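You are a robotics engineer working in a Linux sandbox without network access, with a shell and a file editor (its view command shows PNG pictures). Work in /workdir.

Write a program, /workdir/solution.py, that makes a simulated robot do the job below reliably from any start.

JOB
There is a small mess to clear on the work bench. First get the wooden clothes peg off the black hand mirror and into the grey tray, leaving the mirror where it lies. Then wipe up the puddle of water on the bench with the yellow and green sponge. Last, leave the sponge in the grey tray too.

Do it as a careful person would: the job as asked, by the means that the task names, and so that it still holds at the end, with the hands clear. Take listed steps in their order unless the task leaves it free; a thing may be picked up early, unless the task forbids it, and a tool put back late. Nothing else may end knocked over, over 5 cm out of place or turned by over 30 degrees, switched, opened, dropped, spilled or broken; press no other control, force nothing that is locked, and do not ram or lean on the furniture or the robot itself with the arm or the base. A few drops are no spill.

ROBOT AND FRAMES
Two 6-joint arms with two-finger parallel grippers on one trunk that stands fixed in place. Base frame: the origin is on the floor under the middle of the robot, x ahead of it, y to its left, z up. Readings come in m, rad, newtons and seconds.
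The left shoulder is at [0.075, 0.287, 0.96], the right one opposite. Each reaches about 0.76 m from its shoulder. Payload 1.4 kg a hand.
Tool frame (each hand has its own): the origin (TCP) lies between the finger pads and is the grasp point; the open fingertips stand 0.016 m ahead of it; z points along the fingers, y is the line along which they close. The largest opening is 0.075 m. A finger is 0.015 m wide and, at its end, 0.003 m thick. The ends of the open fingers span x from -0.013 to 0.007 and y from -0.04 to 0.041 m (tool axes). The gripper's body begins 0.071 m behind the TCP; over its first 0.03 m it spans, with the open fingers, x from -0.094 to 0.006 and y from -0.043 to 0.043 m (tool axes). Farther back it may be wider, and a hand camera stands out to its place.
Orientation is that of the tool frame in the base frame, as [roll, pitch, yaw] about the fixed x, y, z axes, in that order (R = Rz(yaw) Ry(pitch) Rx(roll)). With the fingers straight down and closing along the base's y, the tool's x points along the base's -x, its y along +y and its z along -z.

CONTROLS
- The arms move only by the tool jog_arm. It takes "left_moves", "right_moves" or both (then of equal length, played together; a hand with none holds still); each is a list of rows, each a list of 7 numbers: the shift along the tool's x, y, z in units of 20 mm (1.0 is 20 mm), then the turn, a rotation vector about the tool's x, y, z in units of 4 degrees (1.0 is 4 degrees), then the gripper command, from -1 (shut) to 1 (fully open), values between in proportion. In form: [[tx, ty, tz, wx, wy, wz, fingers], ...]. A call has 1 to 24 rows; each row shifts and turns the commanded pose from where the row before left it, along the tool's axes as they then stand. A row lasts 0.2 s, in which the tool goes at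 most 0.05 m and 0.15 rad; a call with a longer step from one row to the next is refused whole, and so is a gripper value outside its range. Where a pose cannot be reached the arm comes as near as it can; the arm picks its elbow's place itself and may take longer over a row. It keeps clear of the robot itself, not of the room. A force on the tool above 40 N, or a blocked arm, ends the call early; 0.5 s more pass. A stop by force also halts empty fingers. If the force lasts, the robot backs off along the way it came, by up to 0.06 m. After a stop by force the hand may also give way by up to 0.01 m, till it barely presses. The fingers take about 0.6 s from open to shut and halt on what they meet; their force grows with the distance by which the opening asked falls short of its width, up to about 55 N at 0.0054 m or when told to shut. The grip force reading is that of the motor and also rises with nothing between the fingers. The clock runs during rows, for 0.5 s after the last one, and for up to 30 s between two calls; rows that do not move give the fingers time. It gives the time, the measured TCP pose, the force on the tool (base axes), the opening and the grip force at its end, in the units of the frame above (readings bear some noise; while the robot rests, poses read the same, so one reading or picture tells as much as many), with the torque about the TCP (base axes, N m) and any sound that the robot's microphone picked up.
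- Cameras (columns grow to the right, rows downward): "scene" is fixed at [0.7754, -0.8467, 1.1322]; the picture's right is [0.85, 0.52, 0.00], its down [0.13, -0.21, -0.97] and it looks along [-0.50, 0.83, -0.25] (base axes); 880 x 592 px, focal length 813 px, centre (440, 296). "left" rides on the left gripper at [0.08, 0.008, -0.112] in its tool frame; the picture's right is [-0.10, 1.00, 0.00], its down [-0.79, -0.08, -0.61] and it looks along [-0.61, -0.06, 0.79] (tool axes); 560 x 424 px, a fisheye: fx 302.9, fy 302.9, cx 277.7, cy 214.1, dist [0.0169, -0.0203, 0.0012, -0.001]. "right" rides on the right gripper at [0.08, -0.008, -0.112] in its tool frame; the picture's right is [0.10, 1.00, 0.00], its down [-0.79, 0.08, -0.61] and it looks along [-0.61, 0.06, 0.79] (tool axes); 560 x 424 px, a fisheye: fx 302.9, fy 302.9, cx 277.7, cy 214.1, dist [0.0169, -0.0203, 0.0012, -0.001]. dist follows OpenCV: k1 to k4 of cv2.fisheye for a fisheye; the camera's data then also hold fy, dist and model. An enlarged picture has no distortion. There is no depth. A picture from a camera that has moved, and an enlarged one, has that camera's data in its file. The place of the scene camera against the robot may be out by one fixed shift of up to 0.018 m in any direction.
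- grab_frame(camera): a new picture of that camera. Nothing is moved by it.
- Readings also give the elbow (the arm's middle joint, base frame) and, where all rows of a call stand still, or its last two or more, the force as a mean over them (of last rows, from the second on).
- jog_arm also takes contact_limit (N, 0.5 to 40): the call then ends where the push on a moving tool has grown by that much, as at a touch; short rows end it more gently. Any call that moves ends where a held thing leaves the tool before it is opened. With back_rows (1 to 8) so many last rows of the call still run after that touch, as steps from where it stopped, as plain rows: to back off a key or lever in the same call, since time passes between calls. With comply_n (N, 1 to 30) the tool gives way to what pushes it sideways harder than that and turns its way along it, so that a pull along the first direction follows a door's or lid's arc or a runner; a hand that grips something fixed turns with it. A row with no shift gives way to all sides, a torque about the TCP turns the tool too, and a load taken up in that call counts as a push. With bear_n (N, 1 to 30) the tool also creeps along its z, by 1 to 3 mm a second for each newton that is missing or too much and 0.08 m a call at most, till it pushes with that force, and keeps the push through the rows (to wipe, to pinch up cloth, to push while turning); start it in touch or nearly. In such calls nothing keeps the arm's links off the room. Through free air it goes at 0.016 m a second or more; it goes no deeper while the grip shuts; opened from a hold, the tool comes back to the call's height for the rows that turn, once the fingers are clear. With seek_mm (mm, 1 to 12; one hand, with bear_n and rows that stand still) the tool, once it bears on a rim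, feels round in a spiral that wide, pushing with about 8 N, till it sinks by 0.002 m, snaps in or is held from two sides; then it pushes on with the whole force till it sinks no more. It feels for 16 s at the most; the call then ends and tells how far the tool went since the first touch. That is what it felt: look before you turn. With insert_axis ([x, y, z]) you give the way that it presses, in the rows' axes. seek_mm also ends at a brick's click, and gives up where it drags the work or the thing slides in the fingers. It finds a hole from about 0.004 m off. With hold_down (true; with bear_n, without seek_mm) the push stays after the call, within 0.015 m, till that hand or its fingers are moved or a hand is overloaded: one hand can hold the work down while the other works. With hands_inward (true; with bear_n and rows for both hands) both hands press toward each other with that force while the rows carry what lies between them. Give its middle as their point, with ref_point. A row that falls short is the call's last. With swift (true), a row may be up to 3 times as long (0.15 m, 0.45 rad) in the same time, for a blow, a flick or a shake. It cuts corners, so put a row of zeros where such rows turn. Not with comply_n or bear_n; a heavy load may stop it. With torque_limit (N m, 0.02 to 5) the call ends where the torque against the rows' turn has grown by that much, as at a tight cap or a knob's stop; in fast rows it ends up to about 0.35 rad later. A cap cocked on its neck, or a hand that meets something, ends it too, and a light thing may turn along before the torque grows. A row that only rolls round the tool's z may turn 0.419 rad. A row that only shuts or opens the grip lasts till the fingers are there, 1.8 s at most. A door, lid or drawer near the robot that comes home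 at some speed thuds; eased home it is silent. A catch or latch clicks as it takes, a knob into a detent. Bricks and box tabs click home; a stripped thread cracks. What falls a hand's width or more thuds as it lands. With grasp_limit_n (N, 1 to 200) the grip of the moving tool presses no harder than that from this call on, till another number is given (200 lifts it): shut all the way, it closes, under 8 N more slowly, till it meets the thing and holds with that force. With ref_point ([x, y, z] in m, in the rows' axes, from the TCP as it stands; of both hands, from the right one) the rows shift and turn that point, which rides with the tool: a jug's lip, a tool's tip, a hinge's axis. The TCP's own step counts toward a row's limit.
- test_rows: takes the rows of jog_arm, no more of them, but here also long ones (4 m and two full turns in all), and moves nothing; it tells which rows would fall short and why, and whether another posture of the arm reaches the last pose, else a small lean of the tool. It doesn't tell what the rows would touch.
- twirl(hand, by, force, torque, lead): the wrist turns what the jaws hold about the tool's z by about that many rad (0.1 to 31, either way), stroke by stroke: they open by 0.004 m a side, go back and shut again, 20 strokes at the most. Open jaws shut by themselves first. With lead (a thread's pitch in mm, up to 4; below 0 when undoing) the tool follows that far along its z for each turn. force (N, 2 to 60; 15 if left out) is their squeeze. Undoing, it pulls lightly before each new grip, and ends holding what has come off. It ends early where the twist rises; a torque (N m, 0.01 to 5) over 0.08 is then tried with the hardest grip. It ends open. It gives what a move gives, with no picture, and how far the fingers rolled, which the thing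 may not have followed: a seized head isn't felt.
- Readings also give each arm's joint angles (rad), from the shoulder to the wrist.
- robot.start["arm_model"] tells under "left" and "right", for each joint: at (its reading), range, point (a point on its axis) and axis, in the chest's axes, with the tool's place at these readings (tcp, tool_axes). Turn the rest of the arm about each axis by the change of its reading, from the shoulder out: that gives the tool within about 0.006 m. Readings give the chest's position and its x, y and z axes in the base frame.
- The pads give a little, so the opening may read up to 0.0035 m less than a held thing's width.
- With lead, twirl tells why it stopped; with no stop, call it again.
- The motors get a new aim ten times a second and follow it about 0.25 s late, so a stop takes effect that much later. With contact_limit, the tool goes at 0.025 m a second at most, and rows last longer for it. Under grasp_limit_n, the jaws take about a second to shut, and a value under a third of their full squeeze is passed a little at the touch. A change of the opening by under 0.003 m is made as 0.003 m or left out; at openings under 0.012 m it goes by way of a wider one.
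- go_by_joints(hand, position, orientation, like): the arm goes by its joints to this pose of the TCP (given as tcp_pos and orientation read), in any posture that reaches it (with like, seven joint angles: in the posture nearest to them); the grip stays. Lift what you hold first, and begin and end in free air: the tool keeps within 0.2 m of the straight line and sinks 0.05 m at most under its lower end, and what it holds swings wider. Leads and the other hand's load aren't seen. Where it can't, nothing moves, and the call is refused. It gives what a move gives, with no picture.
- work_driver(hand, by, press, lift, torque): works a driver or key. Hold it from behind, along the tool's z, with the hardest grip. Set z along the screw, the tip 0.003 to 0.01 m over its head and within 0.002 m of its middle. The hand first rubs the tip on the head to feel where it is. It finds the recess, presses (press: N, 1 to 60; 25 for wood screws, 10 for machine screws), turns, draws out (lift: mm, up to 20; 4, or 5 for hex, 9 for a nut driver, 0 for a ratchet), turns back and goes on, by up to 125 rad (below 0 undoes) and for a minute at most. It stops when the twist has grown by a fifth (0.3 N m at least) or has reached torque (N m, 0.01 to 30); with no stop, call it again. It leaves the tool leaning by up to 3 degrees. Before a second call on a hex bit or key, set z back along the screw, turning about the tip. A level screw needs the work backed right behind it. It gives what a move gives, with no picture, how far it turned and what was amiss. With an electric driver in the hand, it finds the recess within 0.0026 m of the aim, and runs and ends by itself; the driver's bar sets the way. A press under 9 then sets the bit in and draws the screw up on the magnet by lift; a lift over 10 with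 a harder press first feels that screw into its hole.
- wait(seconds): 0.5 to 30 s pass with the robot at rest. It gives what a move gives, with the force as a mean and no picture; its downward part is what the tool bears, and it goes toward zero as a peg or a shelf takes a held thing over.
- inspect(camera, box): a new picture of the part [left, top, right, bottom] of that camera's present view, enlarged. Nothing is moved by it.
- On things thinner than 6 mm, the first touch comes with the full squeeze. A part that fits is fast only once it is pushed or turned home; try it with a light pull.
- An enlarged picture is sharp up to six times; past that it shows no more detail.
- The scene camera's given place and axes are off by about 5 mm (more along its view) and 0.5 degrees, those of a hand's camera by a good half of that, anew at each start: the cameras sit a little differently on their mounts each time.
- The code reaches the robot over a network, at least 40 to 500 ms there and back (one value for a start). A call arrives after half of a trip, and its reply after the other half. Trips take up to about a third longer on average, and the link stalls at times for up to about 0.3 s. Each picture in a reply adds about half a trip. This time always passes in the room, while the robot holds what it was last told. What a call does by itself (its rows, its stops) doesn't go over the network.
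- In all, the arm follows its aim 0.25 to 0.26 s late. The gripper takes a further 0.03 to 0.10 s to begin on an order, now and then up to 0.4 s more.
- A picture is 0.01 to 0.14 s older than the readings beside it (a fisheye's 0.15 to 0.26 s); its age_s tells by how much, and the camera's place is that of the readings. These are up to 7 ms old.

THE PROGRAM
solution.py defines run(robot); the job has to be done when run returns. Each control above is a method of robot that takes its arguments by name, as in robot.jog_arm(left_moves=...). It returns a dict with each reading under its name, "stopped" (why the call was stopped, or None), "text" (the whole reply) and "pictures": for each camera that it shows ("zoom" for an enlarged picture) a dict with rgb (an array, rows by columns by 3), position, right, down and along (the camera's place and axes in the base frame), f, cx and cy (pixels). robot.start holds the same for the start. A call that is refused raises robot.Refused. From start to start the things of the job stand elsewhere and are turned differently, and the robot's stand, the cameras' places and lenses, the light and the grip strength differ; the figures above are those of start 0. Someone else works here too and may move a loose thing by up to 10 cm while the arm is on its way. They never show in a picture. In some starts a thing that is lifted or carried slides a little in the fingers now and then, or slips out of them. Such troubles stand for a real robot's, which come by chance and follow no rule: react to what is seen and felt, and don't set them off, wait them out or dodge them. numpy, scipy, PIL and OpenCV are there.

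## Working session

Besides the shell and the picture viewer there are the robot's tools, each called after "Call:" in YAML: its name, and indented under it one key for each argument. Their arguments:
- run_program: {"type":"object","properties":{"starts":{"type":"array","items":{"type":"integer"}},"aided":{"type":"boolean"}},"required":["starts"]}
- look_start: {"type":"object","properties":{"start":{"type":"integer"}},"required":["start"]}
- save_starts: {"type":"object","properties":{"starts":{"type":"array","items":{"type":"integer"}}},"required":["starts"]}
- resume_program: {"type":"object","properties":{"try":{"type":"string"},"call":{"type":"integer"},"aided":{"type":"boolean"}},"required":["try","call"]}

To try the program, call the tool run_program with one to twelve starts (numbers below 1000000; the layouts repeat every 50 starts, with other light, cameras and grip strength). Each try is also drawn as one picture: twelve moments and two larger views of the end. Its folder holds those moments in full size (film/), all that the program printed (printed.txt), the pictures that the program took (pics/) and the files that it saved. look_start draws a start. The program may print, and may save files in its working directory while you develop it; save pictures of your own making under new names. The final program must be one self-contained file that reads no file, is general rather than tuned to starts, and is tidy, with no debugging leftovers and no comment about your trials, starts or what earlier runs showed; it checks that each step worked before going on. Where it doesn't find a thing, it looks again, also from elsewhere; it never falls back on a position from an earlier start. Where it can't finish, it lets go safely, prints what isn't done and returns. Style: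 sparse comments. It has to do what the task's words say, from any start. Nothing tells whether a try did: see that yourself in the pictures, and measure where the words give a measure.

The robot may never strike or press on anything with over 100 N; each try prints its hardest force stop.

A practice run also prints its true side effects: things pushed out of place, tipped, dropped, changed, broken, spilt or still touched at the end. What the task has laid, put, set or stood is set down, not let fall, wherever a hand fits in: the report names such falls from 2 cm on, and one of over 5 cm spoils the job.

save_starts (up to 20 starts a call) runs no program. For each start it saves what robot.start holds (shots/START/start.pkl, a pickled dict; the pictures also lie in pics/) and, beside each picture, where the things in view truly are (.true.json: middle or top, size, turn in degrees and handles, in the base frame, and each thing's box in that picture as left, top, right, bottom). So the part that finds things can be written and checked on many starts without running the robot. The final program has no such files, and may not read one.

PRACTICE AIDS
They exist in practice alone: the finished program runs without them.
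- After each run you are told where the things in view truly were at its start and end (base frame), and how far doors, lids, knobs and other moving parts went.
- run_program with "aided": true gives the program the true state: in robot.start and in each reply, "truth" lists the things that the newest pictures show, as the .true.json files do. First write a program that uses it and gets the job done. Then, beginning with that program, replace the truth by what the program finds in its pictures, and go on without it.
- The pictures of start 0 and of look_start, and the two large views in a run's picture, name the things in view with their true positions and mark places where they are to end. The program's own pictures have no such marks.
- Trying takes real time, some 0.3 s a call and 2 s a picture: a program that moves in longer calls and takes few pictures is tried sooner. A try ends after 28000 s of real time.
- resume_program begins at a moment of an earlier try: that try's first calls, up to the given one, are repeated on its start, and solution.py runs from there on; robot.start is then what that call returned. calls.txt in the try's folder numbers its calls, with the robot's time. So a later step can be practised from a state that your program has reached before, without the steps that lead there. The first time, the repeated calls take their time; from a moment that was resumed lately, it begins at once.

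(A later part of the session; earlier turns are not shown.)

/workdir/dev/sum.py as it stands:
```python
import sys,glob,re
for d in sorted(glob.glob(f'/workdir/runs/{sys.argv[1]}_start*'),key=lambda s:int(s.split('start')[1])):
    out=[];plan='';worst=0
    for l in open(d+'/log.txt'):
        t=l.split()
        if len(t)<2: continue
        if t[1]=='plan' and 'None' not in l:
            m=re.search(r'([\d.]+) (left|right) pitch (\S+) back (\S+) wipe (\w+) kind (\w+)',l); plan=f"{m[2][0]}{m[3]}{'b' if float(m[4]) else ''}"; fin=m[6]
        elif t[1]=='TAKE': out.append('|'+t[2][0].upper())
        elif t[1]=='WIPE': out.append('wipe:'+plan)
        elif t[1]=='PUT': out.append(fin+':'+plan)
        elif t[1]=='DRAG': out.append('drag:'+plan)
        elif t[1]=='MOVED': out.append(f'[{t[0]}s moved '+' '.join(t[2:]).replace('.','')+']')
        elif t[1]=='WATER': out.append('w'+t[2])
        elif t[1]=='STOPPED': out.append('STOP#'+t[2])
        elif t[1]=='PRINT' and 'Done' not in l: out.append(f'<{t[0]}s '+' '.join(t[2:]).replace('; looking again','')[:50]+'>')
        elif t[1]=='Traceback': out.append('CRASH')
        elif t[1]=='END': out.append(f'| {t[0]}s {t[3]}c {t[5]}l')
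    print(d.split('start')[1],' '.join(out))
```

Call:
run_program:
  starts: [50,51,52,53,54,55,57,58,59,60,61,62]

```text
start 50: the program ran to its end; ended at 248 s after 165 calls; force stops 0; side effects: none; picture: runs/017_start50/film.png
truly, at the start (base frame, m): clothes peg middle [0.496, -0.2, 0.817], turned -90.0 degrees; tray middle [0.481, 0.242, 0.808], turned 106.0 degrees; sponge middle [0.599, -0.017, 0.816]; hand mirror middle [0.5, -0.2, 0.806], turned -90.0 degrees; labelled spray trigger middle [0.442, 0.167, 0.978], turned to -0.0 degrees (shut 0.0, open 22.0); labelled spray head middle [0.46, 0.174, 0.91], turned 23.0 degrees; labelled spray bottle middle [0.465, 0.177, 0.886], turned 23.0 degrees; beige jaw middle [0.504, -0.196, 0.817], turned to -0.0 degrees (shut 0.0, open 16.0); top left drawer middle [0.59, 0.135, 0.667], slid to 0.0 (shut 0.0, open 0.4)
truly, at the end (base frame, m): clothes peg middle [0.529, 0.303, 0.809], turned -90.0 degrees; tray middle [0.481, 0.242, 0.808], turned 106.0 degrees; sponge middle [0.457, 0.285, 0.82]; hand mirror middle [0.5, -0.201, 0.806], turned -90.0 degrees; labelled spray trigger middle [0.442, 0.167, 0.978], turned to -0.0 degrees (shut 0.0, open 22.0); labelled spray head middle [0.46, 0.174, 0.91], turned 23.0 degrees; labelled spray bottle middle [0.465, 0.177, 0.886], turned 23.0 degrees; beige jaw middle [0.536, 0.307, 0.809], turned to -0.0 degrees (shut 0.0, open 16.0)
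truly, parts that move: labelled spray trigger turns from 0 (shut) to 22 (open) degrees: -0 at the start, -0 to -0 on the way, -0 at the end; beige jaw turns from 0 (shut) to 16 (open) degrees: -0 at the start, -0 to -0 on the way, -0 at the end; top left drawer slides from 0 (shut) to 400 (open) mm: 0 at the start, 0 to 0 on the way, 0 at the end; left cupboard door turns from 0 (shut) to 95 (open) degrees: 0 at the start, 0 to 0 on the way, 0 at the end; middle left drawer slides from 0 (shut) to 400 (open) mm: 0 at the start, 0 to 0 on the way, 0 at the end
Done: peg and sponge are in the tray, and the bench is dry.

start 51: the program ran to its end; ended at 295 s after 172 calls; force stops 0; side effects: none; picture: runs/017_start51/film.png
truly, at the start (base frame, m): clothes peg middle [0.446, -0.2, 0.817], turned -90.0 degrees; tray middle [0.465, 0.244, 0.808], turned 178.0 degrees; sponge middle [0.544, -0.033, 0.816]; hand mirror middle [0.45, -0.2, 0.806], turned -90.0 degrees; labelled spray trigger middle [0.525, 0.184, 0.978], turned to -0.0 degrees (shut 0.0, open 22.0); labelled spray head middle [0.523, 0.203, 0.91], turned 95.0 degrees; labelled spray bottle middle [0.522, 0.209, 0.886], turned 95.0 degrees; beige jaw middle [0.454, -0.196, 0.817], turned to -0.0 degrees (shut 0.0, open 16.0); top left drawer middle [0.54, 0.135, 0.667], slid to 0.0 (shut 0.0, open 0.4)
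truly, at the end (base frame, m): clothes peg middle [0.403, 0.291, 0.809], turned -2.0 degrees; tray middle [0.465, 0.244, 0.808], turned 178.0 degrees; sponge middle [0.412, 0.222, 0.82]; hand mirror middle [0.45, -0.2, 0.806], turned -90.0 degrees; beige jaw middle [0.4, 0.298, 0.809], turned to -0.0 degrees (shut 0.0, open 16.0); labelled spray head middle [0.523, 0.203, 0.91], turned 95.0 degrees; labelled spray trigger middle [0.525, 0.184, 0.978], turned to -0.0 degrees (shut 0.0, open 22.0); labelled spray bottle middle [0.522, 0.209, 0.886], turned 95.0 degrees
truly, parts that move: labelled spray trigger turns from 0 (shut) to 22 (open) degrees: -0 at the start, -0 to -0 on the way, -0 at the end; beige jaw turns from 0 (shut) to 16 (open) degrees: -0 at the start, -0 to -0 on the way, -0 at the end; top left drawer slides from 0 (shut) to 400 (open) mm: 0 at the start, 0 to 0 on the way, 0 at the end; left cupboard door turns from 0 (shut) to 95 (open) degrees: 0 at the start, 0 to 0 on the way, 0 at the end; middle left drawer slides from 0 (shut) to 400 (open) mm: 0 at the start, 0 to 0 on the way, 0 at the end
Done: peg and sponge are in the tray, and the bench is dry.

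start 52: the program ran to its end; ended at 249 s after 148 calls; force stops 0; side effects: none; picture: runs/017_start52/film.png
truly, at the start (base frame, m): clothes peg middle [0.496, -0.1, 0.817], turned -90.0 degrees; tray middle [0.495, 0.301, 0.808], turned 6.0 degrees; sponge middle [0.633, -0.022, 0.816]; hand mirror middle [0.5, -0.1, 0.806], turned -90.0 degrees; labelled spray head middle [0.432, 0.333, 0.91], turned -77.0 degrees; labelled spray trigger middle [0.428, 0.352, 0.978], turned to -0.0 degrees (shut 0.0, open 22.0); labelled spray bottle middle [0.433, 0.328, 0.886], turned -77.0 degrees; beige jaw middle [0.504, -0.096, 0.817], turned to -0.0 degrees (shut 0.0, open 16.0)
truly, at the end (base frame, m): clothes peg middle [0.438, 0.243, 0.809], turned 68.0 degrees; tray middle [0.498, 0.301, 0.808], turned 7.0 degrees; sponge middle [0.566, 0.259, 0.82]; hand mirror middle [0.5, -0.1, 0.806], turned -90.0 degrees; labelled spray trigger middle [0.43, 0.351, 0.978], turned to -0.0 degrees (shut 0.0, open 22.0); labelled spray head middle [0.435, 0.332, 0.91], turned -76.0 degrees; labelled spray bottle middle [0.436, 0.327, 0.886], turned -76.0 degrees; beige jaw middle [0.43, 0.243, 0.809], turned to -0.0 degrees (shut 0.0, open 16.0)
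truly, parts that move: labelled spray trigger turns from 0 (shut) to 22 (open) degrees: -0 at the start, -0 to -0 on the way, -0 at the end; beige jaw turns from 0 (shut) to 16 (open) degrees: -0 at the start, -0 to -0 on the way, -0 at the end; top left drawer slides from 0 (shut) to 400 (open) mm: 0 at the start, 0 to 0 on the way, 0 at the end; left cupboard door turns from 0 (shut) to 95 (open) degrees: 0 at the start, 0 to 0 on the way, 0 at the end; middle left drawer slides from 0 (shut) to 400 (open) mm: 0 at the start, 0 to 0 on the way, 0 at the end
Done: peg and sponge are in the tray, and the bench is dry.

start 53: the program ran to its end; ended at 340 s after 189 calls; force stops 0; side effects: none; picture: runs/017_start53/film.png
truly, at the start (base frame, m): clothes peg middle [0.496, -0.1, 0.817], turned -90.0 degrees; tray middle [0.48, 0.303, 0.808], turned 1.0 degrees; sponge middle [0.636, 0.08, 0.816]; hand mirror middle [0.5, -0.1, 0.806], turned -90.0 degrees; labelled spray head middle [0.42, 0.341, 0.91], turned -82.0 degrees; labelled spray trigger middle [0.417, 0.36, 0.978], turned to -0.0 degrees (shut 0.0, open 22.0); labelled spray bottle middle [0.421, 0.335, 0.886], turned -82.0 degrees; top left drawer middle [0.59, 0.235, 0.667], slid to 0.0 (shut 0.0, open 0.4); beige jaw middle [0.504, -0.096, 0.817], turned to -0.0 degrees (shut 0.0, open 16.0)
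truly, at the end (base frame, m): clothes peg middle [0.561, 0.345, 0.809], turned -120.0 degrees; tray middle [0.482, 0.302, 0.808], turned 1.0 degrees; sponge middle [0.552, 0.253, 0.82]; hand mirror middle [0.498, -0.113, 0.806], turned -90.0 degrees; labelled spray trigger middle [0.419, 0.359, 0.978], turned to -0.0 degrees (shut 0.0, open 22.0); labelled spray head middle [0.422, 0.34, 0.91], turned -82.0 degrees; labelled spray bottle middle [0.422, 0.335, 0.886], turned -82.0 degrees; beige jaw middle [0.569, 0.344, 0.809], turned to -0.0 degrees (shut 0.0, open 16.0)
truly, parts that move: labelled spray trigger turns from 0 (shut) to 22 (open) degrees: -0 at the start, -0 to -0 on the way, -0 at the end; top left drawer slides from 0 (shut) to 400 (open) mm: 0 at the start, 0 to 0 on the way, 0 at the end; beige jaw turns from 0 (shut) to 16 (open) degrees: -0 at the start, -0 to -0 on the way, -0 at the end; left cupboard door turns from 0 (shut) to 95 (open) degrees: 0 at the start, 0 to 0 on the way, 0 at the end; middle left drawer slides from 0 (shut) to 400 (open) mm: 0 at the start, 0 to 0 on the way, 0 at the end
the fingers didn't close on the peg; looking again
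Done: peg and sponge are in the tray, and the bench is dry.

start 54: the program ran to its end; ended at 229 s after 135 calls; force stops 0; side effects: none; picture: runs/017_start54/film.png
truly, at the start (base frame, m): clothes peg middle [0.446, -0.15, 0.817], turned -90.0 degrees; tray middle [0.47, 0.24, 0.808], turned -90.0 degrees; sponge middle [0.572, -0.013, 0.816]; hand mirror middle [0.45, -0.15, 0.806], turned -90.0 degrees; labelled spray head middle [0.509, 0.299, 0.91], turned -173.0 degrees; labelled spray trigger middle [0.528, 0.301, 0.978], turned to -0.0 degrees (shut 0.0, open 22.0); labelled spray bottle middle [0.503, 0.298, 0.886], turned -173.0 degrees; beige jaw middle [0.454, -0.146, 0.817], turned to -0.0 degrees (shut 0.0, open 16.0); top left drawer middle [0.54, 0.185, 0.667], slid to 0.0 (shut 0.0, open 0.4)
truly, at the end (base frame, m): clothes peg middle [0.509, 0.161, 0.809], turned 60.0 degrees; tray middle [0.47, 0.24, 0.808], turned -90.0 degrees; sponge middle [0.446, 0.201, 0.82]; hand mirror middle [0.452, -0.15, 0.806], turned -91.0 degrees; labelled spray head middle [0.509, 0.299, 0.91], turned -173.0 degrees; labelled spray trigger middle [0.528, 0.301, 0.978], turned to -0.0 degrees (shut 0.0, open 22.0); labelled spray bottle middle [0.503, 0.298, 0.886], turned -173.0 degrees; beige jaw middle [0.501, 0.162, 0.809], turned to -0.0 degrees (shut 0.0, open 16.0)
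truly, parts that move: labelled spray trigger turns from 0 (shut) to 22 (open) degrees: -0 at the start, -0 to -0 on the way, -0 at the end; beige jaw turns from 0 (shut) to 16 (open) degrees: -0 at the start, -0 to -0 on the way, -0 at the end; top left drawer slides from 0 (shut) to 400 (open) mm: 0 at the start, 0 to 0 on the way, 0 at the end; left cupboard door turns from 0 (shut) to 95 (open) degrees: 0 at the start, 0 to 0 on the way, 0 at the end; middle left drawer slides from 0 (shut) to 400 (open) mm: 0 at the start, 0 to 0 on the way, 0 at the end
Done: peg and sponge are in the tray, and the bench is dry.

start 55: the program ran to its end; ended at 252 s after 175 calls; force stops 0; side effects: none; picture: runs/017_start55/film.png
truly, at the start (base frame, m): clothes peg middle [0.496, -0.15, 0.817], turned -90.0 degrees; tray middle [0.487, 0.266, 0.808], turned -2.0 degrees; sponge middle [0.63, -0.067, 0.816]; hand mirror middle [0.5, -0.15, 0.806], turned -90.0 degrees; labelled spray head middle [0.429, 0.307, 0.91], turned -85.0 degrees; labelled spray trigger middle [0.427, 0.326, 0.978], turned to -0.0 degrees (shut 0.0, open 22.0); labelled spray bottle middle [0.43, 0.301, 0.886], turned -85.0 degrees; beige jaw middle [0.504, -0.146, 0.817], turned to -0.0 degrees (shut 0.0, open 16.0); top left drawer middle [0.59, 0.185, 0.667], slid to 0.0 (shut 0.0, open 0.4)
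truly, at the end (base frame, m): clothes peg middle [0.41, 0.219, 0.809], turned -122.0 degrees; tray middle [0.487, 0.266, 0.808], turned -2.0 degrees; sponge middle [0.539, 0.214, 0.82]; hand mirror middle [0.499, -0.15, 0.806], turned -90.0 degrees; labelled spray trigger middle [0.428, 0.326, 0.978], turned to -0.0 degrees (shut 0.0, open 22.0); labelled spray head middle [0.429, 0.307, 0.91], turned -85.0 degrees; labelled spray bottle middle [0.43, 0.301, 0.886], turned -85.0 degrees; beige jaw middle [0.418, 0.218, 0.809], turned to -0.0 degrees (shut 0.0, open 16.0)
truly, parts that move: labelled spray trigger turns from 0 (shut) to 22 (open) degrees: -0 at the start, -0 to -0 on the way, -0 at the end; beige jaw turns from 0 (shut) to 16 (open) degrees: -0 at the start, -0 to -0 on the way, -0 at the end; top left drawer slides from 0 (shut) to 400 (open) mm: 0 at the start, 0 to 0 on the way, 0 at the end; left cupboard door turns from 0 (shut) to 95 (open) degrees: 0 at the start, 0 to 0 on the way, 0 at the end; middle left drawer slides from 0 (shut) to 400 (open) mm: 0 at the start, 0 to 0 on the way, 0 at the end
Done: peg and sponge are in the tray, and the bench is dry.

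start 57: the program ran to its end; ended at 309 s after 190 calls; force stops 0; side effects: none; picture: runs/017_start57/film.png
truly, at the start (base frame, m): clothes peg middle [0.446, -0.15, 0.817], turned -90.0 degrees; tray middle [0.457, 0.216, 0.808], turned 179.0 degrees; sponge middle [0.574, -0.116, 0.816]; hand mirror middle [0.45, -0.15, 0.806], turned -90.0 degrees; labelled spray trigger middle [0.517, 0.157, 0.978], turned to -0.0 degrees (shut 0.0, open 22.0); labelled spray head middle [0.515, 0.176, 0.91], turned 96.0 degrees; labelled spray bottle middle [0.515, 0.182, 0.886], turned 96.0 degrees; beige jaw middle [0.454, -0.146, 0.817], turned to -0.0 degrees (shut 0.0, open 16.0)
truly, at the end (base frame, m): clothes peg middle [0.406, 0.264, 0.809], turned -17.0 degrees; tray middle [0.457, 0.216, 0.808], turned 179.0 degrees; sponge middle [0.401, 0.191, 0.82]; hand mirror middle [0.45, -0.15, 0.806], turned -90.0 degrees; labelled spray head middle [0.516, 0.176, 0.91], turned 96.0 degrees; beige jaw middle [0.404, 0.272, 0.809], turned to -0.0 degrees (shut 0.0, open 16.0); labelled spray trigger middle [0.517, 0.157, 0.978], turned to -0.0 degrees (shut 0.0, open 22.0); labelled spray bottle middle [0.515, 0.182, 0.886], turned 96.0 degrees
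truly, parts that move: labelled spray trigger turns from 0 (shut) to 22 (open) degrees: -0 at the start, -0 to -0 on the way, -0 at the end; beige jaw turns from 0 (shut) to 16 (open) degrees: -0 at the start, -0 to -0 on the way, -0 at the end; top left drawer slides from 0 (shut) to 400 (open) mm: 0 at the start, 0 to 0 on the way, 0 at the end; left cupboard door turns from 0 (shut) to 95 (open) degrees: 0 at the start, 0 to 0 on the way, 0 at the end; middle left drawer slides from 0 (shut) to 400 (open) mm: 0 at the start, 0 to 0 on the way, 0 at the end
Done: peg and sponge are in the tray, and the bench is dry.

start 58: the program ran to its end; ended at 277 s after 178 calls; force stops 0; side effects: none; picture: runs/017_start58/film.png
truly, at the start (base frame, m): clothes peg middle [0.446, -0.2, 0.817], turned -90.0 degrees; tray middle [0.47, 0.234, 0.808], turned 102.0 degrees; sponge middle [0.552, 0.027, 0.816]; hand mirror middle [0.45, -0.2, 0.806], turned -90.0 degrees; labelled spray trigger middle [0.426, 0.162, 0.978], turned to -0.0 degrees (shut 0.0, open 22.0); labelled spray head middle [0.444, 0.168, 0.91], turned 19.0 degrees; labelled spray bottle middle [0.45, 0.17, 0.886], turned 19.0 degrees; beige jaw middle [0.454, -0.196, 0.817], turned to -0.0 degrees (shut 0.0, open 16.0); top left drawer middle [0.54, 0.135, 0.667], slid to 0.0 (shut 0.0, open 0.4)
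truly, at the end (base frame, m): clothes peg middle [0.413, 0.291, 0.809], turned 57.0 degrees; tray middle [0.475, 0.23, 0.808], turned 102.0 degrees; sponge middle [0.491, 0.283, 0.82]; hand mirror middle [0.45, -0.2, 0.806], turned -90.0 degrees; labelled spray trigger middle [0.43, 0.159, 0.978], turned to -0.0 degrees (shut 0.0, open 22.0); labelled spray head middle [0.448, 0.165, 0.91], turned 19.0 degrees; beige jaw middle [0.405, 0.292, 0.809], turned to -0.0 degrees (shut 0.0, open 16.0); labelled spray bottle middle [0.453, 0.167, 0.886], turned 19.0 degrees
truly, parts that move: labelled spray trigger turns from 0 (shut) to 22 (open) degrees: -0 at the start, -0 to -0 on the way, -0 at the end; beige jaw turns from 0 (shut) to 16 (open) degrees: -0 at the start, -0 to -0 on the way, -0 at the end; top left drawer slides from 0 (shut) to 400 (open) mm: 0 at the start, 0 to 0 on the way, 0 at the end; left cupboard door turns from 0 (shut) to 95 (open) degrees: 0 at the start, 0 to 0 on the way, 0 at the end; middle left drawer slides from 0 (shut) to 400 (open) mm: 0 at the start, 0 to 0 on the way, 0 at the end
Done: peg and sponge are in the tray, and the bench is dry.

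start 59: the program ran to its end; ended at 188 s after 112 calls; force stops 0; side effects: none; picture: runs/017_start59/film.png
truly, at the start (base frame, m): clothes peg middle [0.446, -0.1, 0.817], turned -90.0 degrees; tray middle [0.47, 0.29, 0.808], turned -90.0 degrees; sponge middle [0.571, 0.005, 0.816]; hand mirror middle [0.45, -0.1, 0.806], turned -90.0 degrees; labelled spray head middle [0.509, 0.349, 0.91], turned -173.0 degrees; labelled spray trigger middle [0.528, 0.351, 0.978], turned to -0.0 degrees (shut 0.0, open 22.0); beige jaw middle [0.454, -0.096, 0.817], turned to -0.0 degrees (shut 0.0, open 16.0); labelled spray bottle middle [0.503, 0.348, 0.886], turned -173.0 degrees
truly, at the end (base frame, m): clothes peg middle [0.525, 0.215, 0.809], turned 61.0 degrees; tray middle [0.47, 0.29, 0.808], turned -90.0 degrees; sponge middle [0.456, 0.252, 0.82]; hand mirror middle [0.45, -0.1, 0.806], turned -90.0 degrees; labelled spray head middle [0.509, 0.349, 0.91], turned -173.0 degrees; labelled spray trigger middle [0.528, 0.351, 0.978], turned to -0.0 degrees (shut 0.0, open 22.0); labelled spray bottle middle [0.503, 0.348, 0.886], turned -173.0 degrees; beige jaw middle [0.517, 0.216, 0.809], turned to -0.0 degrees (shut 0.0, open 16.0)
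truly, parts that move: labelled spray trigger turns from 0 (shut) to 22 (open) degrees: -0 at the start, -0 to -0 on the way, -0 at the end; beige jaw turns from 0 (shut) to 16 (open) degrees: -0 at the start, -0 to -0 on the way, -0 at the end; top left drawer slides from 0 (shut) to 400 (open) mm: 0 at the start, 0 to 0 on the way, 0 at the end; left cupboard door turns from 0 (shut) to 95 (open) degrees: 0 at the start, 0 to 0 on the way, 0 at the end; middle left drawer slides from 0 (shut) to 400 (open) mm: 0 at the start, 0 to 0 on the way, 0 at the end
Done: peg and sponge are in the tray, and the bench is dry.

start 60: the program ran to its end; ended at 166 s after 116 calls; force stops 0; side effects: none; picture: runs/017_start60/film.png
truly, at the start (base frame, m): clothes peg middle [0.446, -0.15, 0.817], turned -90.0 degrees; tray middle [0.446, 0.286, 0.808], turned -171.0 degrees; sponge middle [0.561, 0.043, 0.816]; hand mirror middle [0.45, -0.15, 0.806], turned -90.0 degrees; labelled spray trigger middle [0.515, 0.238, 0.978], turned to -0.0 degrees (shut 0.0, open 22.0); labelled spray head middle [0.51, 0.256, 0.91], turned 106.0 degrees; labelled spray bottle middle [0.509, 0.262, 0.886], turned 106.0 degrees; beige jaw middle [0.454, -0.146, 0.817], turned to -0.0 degrees (shut 0.0, open 16.0); top left drawer middle [0.54, 0.185, 0.667], slid to 0.0 (shut 0.0, open 0.4)
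truly, at the end (base frame, m): clothes peg middle [0.418, 0.327, 0.809], turned -6.0 degrees; tray middle [0.446, 0.286, 0.808], turned -171.0 degrees; sponge middle [0.403, 0.252, 0.82]; hand mirror middle [0.453, -0.151, 0.806], turned -91.0 degrees; labelled spray head middle [0.51, 0.256, 0.91], turned 106.0 degrees; labelled spray trigger middle [0.515, 0.238, 0.978], turned to -0.0 degrees (shut 0.0, open 22.0); beige jaw middle [0.416, 0.335, 0.809], turned to -0.0 degrees (shut 0.0, open 16.0); labelled spray bottle middle [0.509, 0.262, 0.886], turned 106.0 degrees
truly, parts that move: labelled spray trigger turns from 0 (shut) to 22 (open) degrees: -0 at the start, -0 to -0 on the way, -0 at the end; beige jaw turns from 0 (shut) to 16 (open) degrees: -0 at the start, -0 to -0 on the way, -0 at the end; top left drawer slides from 0 (shut) to 400 (open) mm: 0 at the start, 0 to 0 on the way, 0 at the end; left cupboard door turns from 0 (shut) to 95 (open) degrees: 0 at the start, 0 to 0 on the way, 0 at the end; middle left drawer slides from 0 (shut) to 400 (open) mm: 0 at the start, 0 to 0 on the way, 0 at the end
Done: peg and sponge are in the tray, and the bench is dry.

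start 61: the program ran to its end; ended at 297 s after 193 calls; force stops 0; side effects: none; picture: runs/017_start61/film.png
truly, at the start (base frame, m): clothes peg middle [0.446, -0.15, 0.817], turned -90.0 degrees; tray middle [0.466, 0.267, 0.808], turned 88.0 degrees; sponge middle [0.582, 0.009, 0.816]; hand mirror middle [0.45, -0.15, 0.806], turned -90.0 degrees; labelled spray trigger middle [0.406, 0.208, 0.978], turned to -0.0 degrees (shut 0.0, open 22.0); labelled spray head middle [0.425, 0.21, 0.91], turned 5.0 degrees; labelled spray bottle middle [0.431, 0.21, 0.886], turned 5.0 degrees; beige jaw middle [0.454, -0.146, 0.817], turned to -0.0 degrees (shut 0.0, open 16.0); top left drawer middle [0.54, 0.185, 0.667], slid to 0.0 (shut 0.0, open 0.4)
truly, at the end (base frame, m): clothes peg middle [0.536, 0.299, 0.809], turned 103.0 degrees; tray middle [0.466, 0.267, 0.808], turned 88.0 degrees; sponge middle [0.454, 0.315, 0.82]; hand mirror middle [0.448, -0.15, 0.806], turned -89.0 degrees; labelled spray trigger middle [0.406, 0.208, 0.978], turned to -0.0 degrees (shut 0.0, open 22.0); labelled spray head middle [0.425, 0.21, 0.91], turned 5.0 degrees; labelled spray bottle middle [0.431, 0.21, 0.886], turned 5.0 degrees; beige jaw middle [0.53, 0.294, 0.809], turned to -0.0 degrees (shut 0.0, open 16.0)
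truly, parts that move: labelled spray trigger turns from 0 (shut) to 22 (open) degrees: -0 at the start, -0 to -0 on the way, -0 at the end; beige jaw turns from 0 (shut) to 16 (open) degrees: -0 at the start, -0 to -0 on the way, -0 at the end; top left drawer slides from 0 (shut) to 400 (open) mm: 0 at the start, 0 to 0 on the way, 0 at the end; left cupboard door turns from 0 (shut) to 95 (open) degrees: 0 at the start, 0 to 0 on the way, 0 at the end; middle left drawer slides from 0 (shut) to 400 (open) mm: 0 at the start, 0 to 0 on the way, 0 at the end
Done: peg and sponge are in the tray, and the bench is dry.

start 62: the program ran to its end; ended at 210 s after 146 calls; force stops 0; side effects: none; picture: runs/017_start62/film.png
truly, at the start (base frame, m): clothes peg middle [0.496, -0.15, 0.817], turned -90.0 degrees; tray middle [0.52, 0.24, 0.808], turned -90.0 degrees; sponge middle [0.589, 0.013, 0.816]; hand mirror middle [0.5, -0.15, 0.806], turned -90.0 degrees; labelled spray head middle [0.559, 0.299, 0.91], turned -173.0 degrees; labelled spray trigger middle [0.578, 0.301, 0.978], turned to -0.0 degrees (shut 0.0, open 22.0); labelled spray bottle middle [0.553, 0.298, 0.886], turned -173.0 degrees; beige jaw middle [0.504, -0.146, 0.817], turned to -0.0 degrees (shut 0.0, open 16.0); top left drawer middle [0.59, 0.185, 0.667], slid to 0.0 (shut 0.0, open 0.4)
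truly, at the end (base frame, m): clothes peg middle [0.564, 0.164, 0.809], turned 60.0 degrees; tray middle [0.52, 0.24, 0.808], turned -90.0 degrees; sponge middle [0.506, 0.201, 0.82]; hand mirror middle [0.5, -0.15, 0.806], turned -90.0 degrees; labelled spray head middle [0.559, 0.299, 0.91], turned -173.0 degrees; labelled spray trigger middle [0.578, 0.301, 0.978], turned to -0.0 degrees (shut 0.0, open 22.0); labelled spray bottle middle [0.553, 0.298, 0.886], turned -173.0 degrees; beige jaw middle [0.556, 0.165, 0.809], turned to -0.0 degrees (shut 0.0, open 16.0)
truly, parts that move: labelled spray trigger turns from 0 (shut) to 22 (open) degrees: -0 at the start, -0 to -0 on the way, -0 at the end; beige jaw turns from 0 (shut) to 16 (open) degrees: -0 at the start, -0 to -0 on the way, -0 at the end; top left drawer slides from 0 (shut) to 400 (open) mm: 0 at the start, 0 to 0 on the way, 0 at the end; left cupboard door turns from 0 (shut) to 95 (open) degrees: 0 at the start, 0 to 0 on the way, 0 at the end; middle left drawer slides from 0 (shut) to 400 (open) mm: 0 at the start, 0 to 0 on the way, 0 at the end
Done: peg and sponge are in the tray, and the bench is dry.
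```

```bash
cd /workdir; python3 dev/sum.py 017
```

```text
50 |P bench:r10 |P tray:l26 |S wipe:l42 tray:l42 w0 w0 | 248s 165c 28l
51 |P bench:r18 |P tray:l26 |S wipe:l35b tray:l35b w0 w0 | 294s 172c 26l
52 |P tray:l42 |S drag:r45 |S drag:l45 |S wipe:l28 tray:l28 w0 w0 | 248s 148c 27l
53 |P <59s the fingers didn't close on the peg> |P bench:r-10 |P tray:l18 |S drag:l45 |S wipe:l28 tray:l28 w0 w0 | 340s 189c 35l
54 |P tray:l34 |S wipe:r42 tray:r42 w0 w0 | 228s 135c 23l
55 |P tray:r42 [73s moved peg [11 19 -1]] |S drag:r45 |S wipe:r28b bench:r28b |S tray:l20 w0 w0 | 252s 175c 33l
57 |P bench:r10 |P tray:l26 |S drag:r33 |S wipe:l35b tray:l35b w0 w0 | 309s 190c 30l
58 |P bench:r10 |P tray:l10 |S drag:r45 |S wipe:l35 tray:l35 w0 w0 | 276s 178c 30l
59 |P tray:l34 |S wipe:l35b tray:l35b w0 w0 | 188s 112c 22l
60 |P tray:l34 |S wipe:l35 tray:l35 w0 w0 | 165s 116c 21l
61 |P bench:r10 |P tray:l10 |S drag:r45 |S wipe:l42 tray:l42 w0 w0 | 297s 193c 31l
62 |P bench:r10 |P tray:l34 |S wipe:l35b tray:l35b w0 w0 | 210s 146c 27l
```

```bash
cd /workdir; ls; wc -l src/*.py; python3 dev/sum.py 017 | head -80
```

```text
dev
pics
runs
shots
solution.py
src
start0
tmp
  220 src/a_geom.py
  404 src/b_see.py
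   85 src/c_map.py
  402 src/d_plan.py
  474 src/e_act.py
 1585 total
50 |P bench:r10 |P tray:l26 |S wipe:l42 tray:l42 w0 w0 | 248s 165c 28l
51 |P bench:r18 |P tray:l26 |S wipe:l35b tray:l35b w0 w0 | 294s 172c 26l
52 |P tray:l42 |S drag:r45 |S drag:l45 |S wipe:l28 tray:l28 w0 w0 | 248s 148c 27l
53 |P <59s the fingers didn't close on the peg> |P bench:r-10 |P tray:l18 |S drag:l45 |S wipe:l28 tray:l28 w0 w0 | 340s 189c 35l
54 |P tray:l34 |S wipe:r42 tray:r42 w0 w0 | 228s 135c 23l
55 |P tray:r42 [73s moved peg [11 19 -1]] |S drag:r45 |S wipe:r28b bench:r28b |S tray:l20 w0 w0 | 252s 175c 33l
57 |P bench:r10 |P tray:l26 |S drag:r33 |S wipe:l35b tray:l35b w0 w0 | 309s 190c 30l
58 |P bench:r10 |P tray:l10 |S drag:r45 |S wipe:l35 tray:l35 w0 w0 | 276s 178c 30l
59 |P tray:l34 |S wipe:l35b tray:l35b w0 w0 | 188s 112c 22l
60 |P tray:l34 |S wipe:l35 tray:l35 w0 w0 | 165s 116c 21l
61 |P bench:r10 |P tray:l10 |S drag:r45 |S wipe:l42 tray:l42 w0 w0 | 297s 193c 31l
62 |P bench:r10 |P tray:l34 |S wipe:l35b tray:l35b w0 w0 | 210s 146c 27l
```

```bash
cd /workdir; cat src/e_act.py
```

```text
# ---------------------------------------------------------------- acting

# Poses to look from (x, y, z, yaw in degrees); the last of each hand is where it waits.
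VIEWPOINTS = {"left": [(0.33, 0.10, 1.07, 0), (0.31, 0.38, 1.07, -15)],
              "right": [(0.33, -0.12, 1.07, 10), (0.31, -0.36, 1.07, 35)]}


def viewpoint(side, index):
    *p, yaw = VIEWPOINTS[side][index]
    return np.array(p), attitude(rad(yaw), rad(28))


class Hand:
    def __init__(self, side):
        self.side = side
        self.command, self.grip, self.lag = 1.0, None, np.zeros(6)
        self.mount_error, self.white = np.zeros(3), None
        self.open_views = []

    def read(self, reply):
        self.p = np.array(reply[f"{self.side}_tcp_pos"])
        self.R = Rotation.from_euler("xyz", reply[f"{self.side}_orientation"]).as_matrix()
        self.gap, self.force = reply[f"{self.side}_finger_gap"], reply[f"{self.side}_finger_force"]

    def arm(self):
        return posture(self.side, self.p, self.R)

    def holds(self, name):
        least, most = HOLDS[name].gaps
        return least < self.gap < most and self.force > 0.3 * HOLDS[name].force

    def calibrate(self, view):
        if len(self.open_views) < 5 and self.gap > OPEN - 0.001:
            view.mount = view.mount - self.mount_error
            self.open_views.append(view)
            error = mount_error(self.open_views)
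            if error is not None and norm(error) < 0.012:
                self.mount_error = error
            view.mount = view.mount + self.mount_error


class Job:
    def __init__(self, robot):
        self.robot, self.world = robot, World()
        self.hands = {side: Hand(side) for side in SIGN}
        self.relays = dict.fromkeys(LOOSE, 0)
        self.deeper = dict.fromkeys(LOOSE, 0.0)
        self.spill = None
        self.read(robot.start)
        for side, hand in self.hands.items():
            hand.calibrate(View(robot.start["pictures"][side], hand))

    def read(self, reply):
        for hand in self.hands.values():
            hand.read(reply)
            self.world.arm_moved(hand.side, hand.arm().joints)
        return reply

    def pose(self, hand):
        return self.world.true(hand.side, hand.p, hand.R)

    def balls(self, hand):
        p, R = self.pose(hand)
        return arm_balls(p, R, posture(hand.side, p, R), hand.gap)

    def held(self):
        return [hand.grip.name for hand in self.hands.values() if hand.grip]

    # -- moving

    def jog(self, hand, rows, **options):
        rows = [[*map(float, row), hand.command] for row in rows]
        for i in range(0, len(rows), 24):
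            try:
                reply = self.read(self.robot.jog_arm(**{f"{hand.side}_moves": rows[i:i + 24]}, **options))
            except self.robot.Refused as refusal:
                raise Trouble(f"a move was refused: {refusal}") from refusal
            self.follow_load(hand)
            if reply["stopped"]:
                hand.lag = np.zeros(6)
                raise Trouble(f"the {hand.side} arm stopped: {reply['stopped']}")

    def follow_load(self, hand):
        if hand.grip:
            name, (p, R) = hand.grip.name, self.pose(hand)
            ahead = np.cross(R[:, 1], UP)
            self.world.set(name, np.r_[(p + hand.grip.back * ahead)[:2], np.arctan2(ahead[1], ahead[0])])
            if not hand.holds(name):
                hand.grip = None
                self.world.lost.add(name)
                raise Trouble(f"the {name} slipped out of the fingers")

    def settle(self, hand):
        for _ in range(4):
            before = hand.p
            self.read(self.robot.wait(seconds=0.5))
            if norm(hand.p - before) < 0.0008:
                break
        self.follow_load(hand)

    def follow(self, hand, poses, step):
        """Go through these poses in rows of at most `step`, easing in and out."""
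        ps, Rs = zip((hand.p, hand.R), *(self.world.reading(hand.side, *pose) for pose in poses))
        ps, Rs = np.array(ps), Rotation.from_matrix(np.array(Rs))
        turns = (Rs[:-1].inv() * Rs[1:]).magnitude()
        run = np.r_[0, np.cumsum(np.maximum(norm(np.diff(ps, axis=0)) / step, turns / 0.1) + 1e-6)]
        t = np.linspace(0, 1, int(np.ceil(1.2 * run[-1])) + 2)
        at = np.clip(run[-1] * (t - 0.2 * np.sin(2 * np.pi * t) / (2 * np.pi)), 0, run[-1])
        arm = posture(hand.side, vec(*(np.interp(at, run, c) for c in ps.T)), Slerp(run, Rs)(at).as_matrix())
        lags = [hand.lag]
        for change, play in zip(np.diff(arm.joints, axis=0), joint_play(arm)[1:]):
            lags.append(np.clip(lags[-1] + 12 * change, -play, play))
        aims = arm.joints + lags
        ps, Rs = tool_pose(hand.side, aims)
        back = np.swapaxes(Rs[:-1], 1, 2)
        hand.lag = lags[-1]
        self.jog(hand, np.c_[dot(back, np.diff(ps, axis=0)[:, None]) / 0.02, turn_of(back @ Rs[1:]) / rad(4)])
        self.settle(hand)
        hand.lag = (hand.lag + np.clip(aims[-1] - hand.arm().joints, -play, play)) / 2

    def miss(self, hand, p, R, tolerance):
        """Above 1 if the hand is off by more than the tolerance: one, or along, across and up."""
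        now = self.pose(hand)
        across = np.cross(R[:, 0], UP) / norm(R[:2, 0])
        off = (p - now[0]) @ vec(np.cross(across, UP), across, UP) / tolerance
        return max(np.abs(off).max(), 0.1 * norm(turn_of(R @ now[1].T)) / np.max(tolerance))

    def reach(self, hand, p, R, tolerance, tries=3):
        """Go straight to a pose, making up for what the soft joints fall short."""
        for _ in range(tries):
            if self.miss(hand, p, R, tolerance) > 1:
                self.follow(hand, [(p, R)], 0.01)

    def travel(self, hand, p, R):
        if self.miss(hand, p, R, 0.02) > 1:
            way = route(self.world, hand.side, self.pose(hand), (p, R), hand.gap, hand.grip,
                        self.balls(self.hands[OTHER[hand.side]]))
            self.follow(hand, way, 0.02 if hand.grip else 0.03)
        self.reach(hand, p, R, 0.008, 2)

    def rise(self, hand, height):
        p, R = self.pose(hand)
        self.reach(hand, raised(hand.side, p, height), R, 0.006, 2)

    def withdraw(self, hand, name):
        """Open and leave the thing's sides without brushing them."""
        self.open(hand, HOLDS[name].opening)
        p, R = self.pose(hand)
        height = self.world.floor(name, self.world[name]) + SLABS[name][0].height + 0.024 - p[2]
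        if height > 0:
            self.reach(hand, p + height * way_out(hand.side, p, R), R, 0.006, 2)
        self.rise(hand, 0.035)

    def park(self, hand):
        self.travel(hand, *self.world.true(hand.side, *viewpoint(hand.side, -1)))
        self.open(hand, OPEN)

    def open(self, hand, gap):
        command = 2 * gap / OPEN - 1
        hand.grip = None
        if abs(command - hand.command) > 0.05:
            hand.command = command
            self.jog(hand, np.zeros((2, 6)))

    # -- looking

    def view_of(self, picture, hand):
        world, view = self.world, View(picture, hand)
        view.camera = view.camera_for(world[hand.side])
        view.hide_gripper(hand.gap)
        centres, radii = self.balls(self.hands[OTHER[hand.side]])
        view.hide_balls(centres, radii + 0.012)
        if world.bottle_spot is not None:
            view.hide_balls(*world.bottle_balls())
        for holder in self.hands.values():
            if holder.grip:
                name, (p, R) = holder.grip.name, self.pose(holder)
                floor = p[2] + (load_points(holder.grip) @ R[2]).mean()
                for part in world.corners(name, world[name], floor):
                    view.cover(view.hidden, part, int(0.012 * view.f / norm(p - view.camera[0])))
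        if hand.white is None:
            hand.white = view.bench_colour()
        view.develop(hand.white)
        return view

    def look(self, hand):
        self.world.loosen(hand.side, 0.0005, 0.002)
        picture = self.robot.grab_frame(camera=hand.side)["pictures"][hand.side]
        hand.calibrate(View(picture, hand))
        view = self.view_of(picture, hand)
        view.seen = self.world.observe(view, self.held())
        return view

    def tour(self, enough=lambda seen: False):
        """Look from the viewpoints until what was seen is enough; both hands end where they wait."""
        views, seen = [], set()
        for side, index in product(SIGN, (0, 1)):
            hand = self.hands[side]
            self.travel(hand, *self.world.true(side, *viewpoint(side, index)))
            views.append(self.look(hand))
            views[-1].tray = self.world["tray"]
            seen |= views[-1].seen
            if index and enough(seen):
                break
        return views, seen

    def survey(self):
        """Find everything, before the hands come down anywhere."""
        world = self.world
        for hand in self.hands.values():
            self.follow(hand, [(vec(*hand.p[:2], 1.07), attitude(0.0, rad(20)))], 0.03)
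        for _ in range(3):
            views, seen = self.tour()
            if world.known < set(MODELS):
                continue
            world.pin("mirror")
            world.bottle_spot, clearness = find_bottle(world, [(v, v.tray) for v in views if "tray" in v.seen])
            for view in views:
                view.hide_balls(*world.bottle_balls())
            maps = np.array([tint_map(world, view, (), 1.5) for view in views])
            world.water = self.spill = find_puddle(world, maps)
            coloured = np.abs(maps[:, 1]) > 0.1
            world.clutter = CELLS[coloured.any(0) & (coloured | np.isnan(maps[:, 1])).all(0)][::5]
            if clearness > 0.25 and len(world.water):
                world.sponge_spot = sponge_spot(world)
                return
        raise Trouble("not everything was found on the bench")

    def check_water(self, hand):
        """Look closely where the puddle was; what can't be seen keeps its old state."""
        world, view = self.world, self.look(hand)
        area = CELLS[cKDTree(self.spill).query(CELLS, distance_upper_bound=0.03)[0] < 0.03]
        pixels = view.pixels(at_height(area, BENCH))
        middle, half = (pixels.min(0) + pixels.max(0)) / 2, max(np.ptp(pixels, axis=0).max() / 2, 36)
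        box = np.r_[middle - half, middle + half].clip(0, np.tile(view.hidden.shape[::-1], 2))
        if (box[2:] - box[:2]).min() < 20:
            return 0.0
        zoom = self.robot.inspect(camera=hand.side, box=[int(v) for v in box])["pictures"]["zoom"]
        zoom = self.view_of(zoom, hand)
        maps = tint_map(world, zoom, self.held(), 0.002 * zoom.f / norm(zoom.camera[0] - vec(*area.mean(0), BENCH)))
        drop = 0.25e-4 if world.wipes < 2 else 0.8e-4
        world.water, share = water_left(maps, area, self.spill, world.water, drop)
        return share

    # -- steps of the job

    def aim(self, hand, name, target, tolerance):
        """Bring the hand to a pose that goes by the thing's place, checking it in the picture."""
        for _ in range(4):
            before = self.world[name]
            self.reach(hand, *target(), tolerance)
            if name not in self.look(hand).seen or norm((self.world[name] - before)[:2]) > 0.02:
                raise Trouble(f"the {name} isn't where it was")
            if self.miss(hand, *target(), tolerance) < 1.2:
                return
        if self.miss(hand, *target(), tolerance) > 2:
            raise Trouble(f"the hand doesn't get to the {name}")

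    def come_to(self, hand, name, p, R):
        """Travel to a pose above the thing and look; tells whether it still lies as it did."""
        before = self.world[name]
        self.park(self.hands[OTHER[hand.side]])
        self.travel(hand, p, R)
        if name not in self.look(hand).seen:
            raise Trouble(f"the {name} isn't where it was")
        change = self.world[name] - before
        return norm(change[:2]) < 0.025 and abs(change[2]) < 0.25

    def drag(self, hand, step):
        """Slide the sponge along the bench with both fingertips on its top."""
        def target(height, index=0):
            p, R = drag_poses(step.grip, self.world["sponge"], step.spot)[index]
            return raised(hand.side, p, height - 0.01) + 0.01 * UP if height > 0.01 else p + height * UP, R

        if self.come_to(hand, "sponge", *target(0.035)):
            self.open(hand, DRAG_GAP)
            self.aim(hand, "sponge", partial(target, 0.01), 0.004)
            self.follow(hand, [target(-0.012), target(-0.012, 1), target(0.008, 1), target(0.035, 1)], 0.006)
            self.world.set("sponge", step.spot)
            self.relays["sponge"] += 0.5
            if "sponge" not in self.look(hand).seen:
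                raise Trouble("the sponge doesn't show where it was slid to")

    def pick(self, hand, step):
        world, grip, name = self.world, step.grip, step.grip.name
        hold = HOLDS[name]
        _, pose, roll = pick_options(world, grip)
        p, R = grip_pose(grip, pose, world.floor(name, pose), roll)
        if not self.come_to(hand, name, raised(hand.side, entry(grip, p, R), 0.03), R):
            return
        cost, now, roll = pick_options(world, grip)
        if cost >= IMPOSSIBLE or abs(wrap(now[2] - pose[2])) > 0.5:
            return

        def target(share):
            pose = world[name]
            pose[2] = now[2] + wrap(pose[2] - now[2], np.pi)
            p, R = grip_pose(grip, pose, world.floor(name, pose) - self.deeper[name], roll)
            return entry(grip, p, R, share), R

        self.open(hand, hold.opening)
        try:
            for share, tolerance in hold.descent:
                self.aim(hand, name, partial(target, share), np.array(tolerance) / 1000)
            hand.command = -1.0
            self.jog(hand, np.zeros((1, 6)), grasp_limit_n=hold.force)
            self.settle(hand)
            if not hand.holds(name):
                self.deeper[name] += 0.002 if hand.gap < hold.gaps[0] else -0.002
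                raise Trouble(f"the fingers didn't close on the {name}")
        except Trouble:
            self.withdraw(hand, name)
            raise
        hand.grip, self.deeper[name], world.failed = grip, 0.0, []
        p, R = self.pose(hand)
        lift = BENCH + CARRY - world.floor(name, world[name])
        self.reach(hand, raised(hand.side, p, lift), attitude(now[2], grip.pitch), 0.006, 2)

    def carry(self, hand, pose):
        """Bring the load above a pose; gives the tool's pose that sets it down there."""
        p, R = grip_pose(hand.grip, pose, self.world.floor(hand.grip.name, pose))
        self.travel(hand, raised(hand.side, p, CARRY), R)
        self.look(hand)
        self.reach(hand, raised(hand.side, p, 0.025), R, 0.003)
        return p, R

    def wipe(self, hand):
        world = self.world
        cost, path = best_wipe(world, hand.grip, wipe_options(world))
        if cost >= IMPOSSIBLE:
            raise Trouble("the water is out of reach")
        p, R = self.carry(hand, path[0])
        self.reach(hand, p, R, 0.002, 2)
        points = grip_pose(hand.grip, path, BENCH)[0]
        press = (self.pose(hand)[0][2] - p[2] - 0.012) * UP
        clear = raised(hand.side, points[-1], CARRY)
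        self.follow(hand, [(point, R) for point in (*(points + press), points[-1] + 0.01 * UP, clear)], 0.01)
        world.water, world.wipes = world.water[:0], world.wipes + 1

    def lower(self, hand, pose):
        """Set the load down from just above a pose, and let go."""
        name = hand.grip.name
        p, R = grip_pose(hand.grip, pose, self.world.floor(name, pose))
        self.reach(hand, p - 0.002 * UP, R, 0.003, 2)
        self.withdraw(hand, name)

    def put(self, hand, pose):
        name = hand.grip.name
        self.carry(hand, pose)
        if name == "sponge" and not len(self.world.water) and self.world.in_tray("sponge"):
            self.check_water(self.hands[OTHER[hand.side]])
            if len(self.world.water):
                return self.rise(hand, CARRY - 0.025)
        self.lower(hand, pose)
        if name not in self.look(hand).seen:
            raise Trouble(f"the {name} doesn't show where it was put")

    def take(self, name):
        step = plan(self.world, name, self.relays[name])
        if step is None:
            raise Trouble(f"no grip on the {name} is within reach")
        try:
            (self.drag if step.kind == "drag" else self.pick)(self.hands[step.grip.side], step)
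        except Trouble:
            self.world.failed.append(step.grip)
            raise

    def deliver(self, hand):
        name = hand.grip.name
        step = plan(self.world, name, self.relays[name], hand.grip)
        if step is None:
            self.set_aside(hand)
            raise Trouble(f"the {name} couldn't be used with that grip")
        if step.wipe:
            self.wipe(hand)
        else:
            self.relays[name] += step.kind == "bench"
            self.put(hand, step.spot)

    def set_aside(self, hand):
        """Put the load on the nearest free spot of the bench."""
        world, name = self.world, hand.grip.name
        poses, cost = bench_spots(world, name)
        cost = cost + marks_cost(world.water, name, poses) + 20 * norm(poses[:, :2] - world[name][:2])
        cost, spot = best_spot(world, hand.grip, (poses, cost), world[name])
        if cost >= IMPOSSIBLE:
            raise Trouble(f"there is no spot for the {name}")
        self.put(hand, spot)

    def undone(self):
        world = self.world
        steps = (("peg", "the peg isn't in the tray", not world.in_tray("peg")),
                 ("sponge", "the water isn't wiped up", len(world.water) > 0),
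                 ("sponge", "the sponge isn't in the tray", not world.in_tray("sponge")))
        return [(name, text) for name, text, left in steps if left]

    def inspect_result(self):
        for hand in self.hands.values():
            self.park(hand)
        seen = set()
        for side, hand in self.hands.items():
            self.travel(hand, *self.world.true(side, *viewpoint(side, 0)))
            share = self.check_water(hand)
            seen |= self.look(hand).seen
            self.park(hand)
            seen |= self.look(hand).seen
            if share > 0.9 and seen >= set(LOOSE):
                return
        raise Trouble("the result can't be seen")

    def free(self, hand):
        """Take an empty hand up and away from whatever is near its fingers."""
        p, R = self.pose(hand)
        if hand.grip is None and p[2] < BENCH + 0.08:
            self.open(hand, OPEN if hand.gap > 0.04 or hand.command < -0.5 else hand.gap)
            self.reach(hand, p + (BENCH + 0.06 - p[2]).clip(0) * way_out(hand.side, p, R), R, 0.006, 2)
            self.rise(hand, 0.03)

    def recover(self):
        """Free the empty hands and look at the bench again."""
        for hand in self.hands.values():
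            self.free(hand)
        if not self.held():
            for hand in self.hands.values():
                self.park(hand)
            self.world.lost.update(LOOSE)
            self.tour(lambda seen: seen >= set(SLABS))

    def work(self):
        self.survey()
        troubles, lost = 0, False
        for _ in range(60):
            try:
                if lost:
                    self.recover()
                    lost = False
                holder = next((hand for hand in self.hands.values() if hand.grip), None)
                if holder:
                    self.deliver(holder)
                elif self.undone():
                    self.take(self.undone()[0][0])
                else:
                    self.inspect_result()
                    if not self.undone():
                        return
            except Trouble as trouble:
                print(f"{trouble}; looking again")
                troubles, lost = troubles + 1, True
                if troubles > 14:
                    raise
        raise Trouble("it took too many tries")

    def give_up(self):
        """Set down what is held and take the hands away."""
        for hand in self.hands.values():
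            with suppress(Trouble):
                if hand.grip:
                    self.set_aside(hand)
            with suppress(Trouble):
                if hand.grip:
                    self.lower(hand, self.world[hand.grip.name])
            with suppress(Trouble):
                self.free(hand)
                self.park(hand)


def run(robot):
    job = Job(robot)
    try:
        job.work()
        print("Done: peg and sponge are in the tray, and the bench is dry.")
    except Trouble as trouble:
        print(f"Not finished, as {trouble}: " + ", ".join(text for _, text in job.undone()))
        job.give_up()
```

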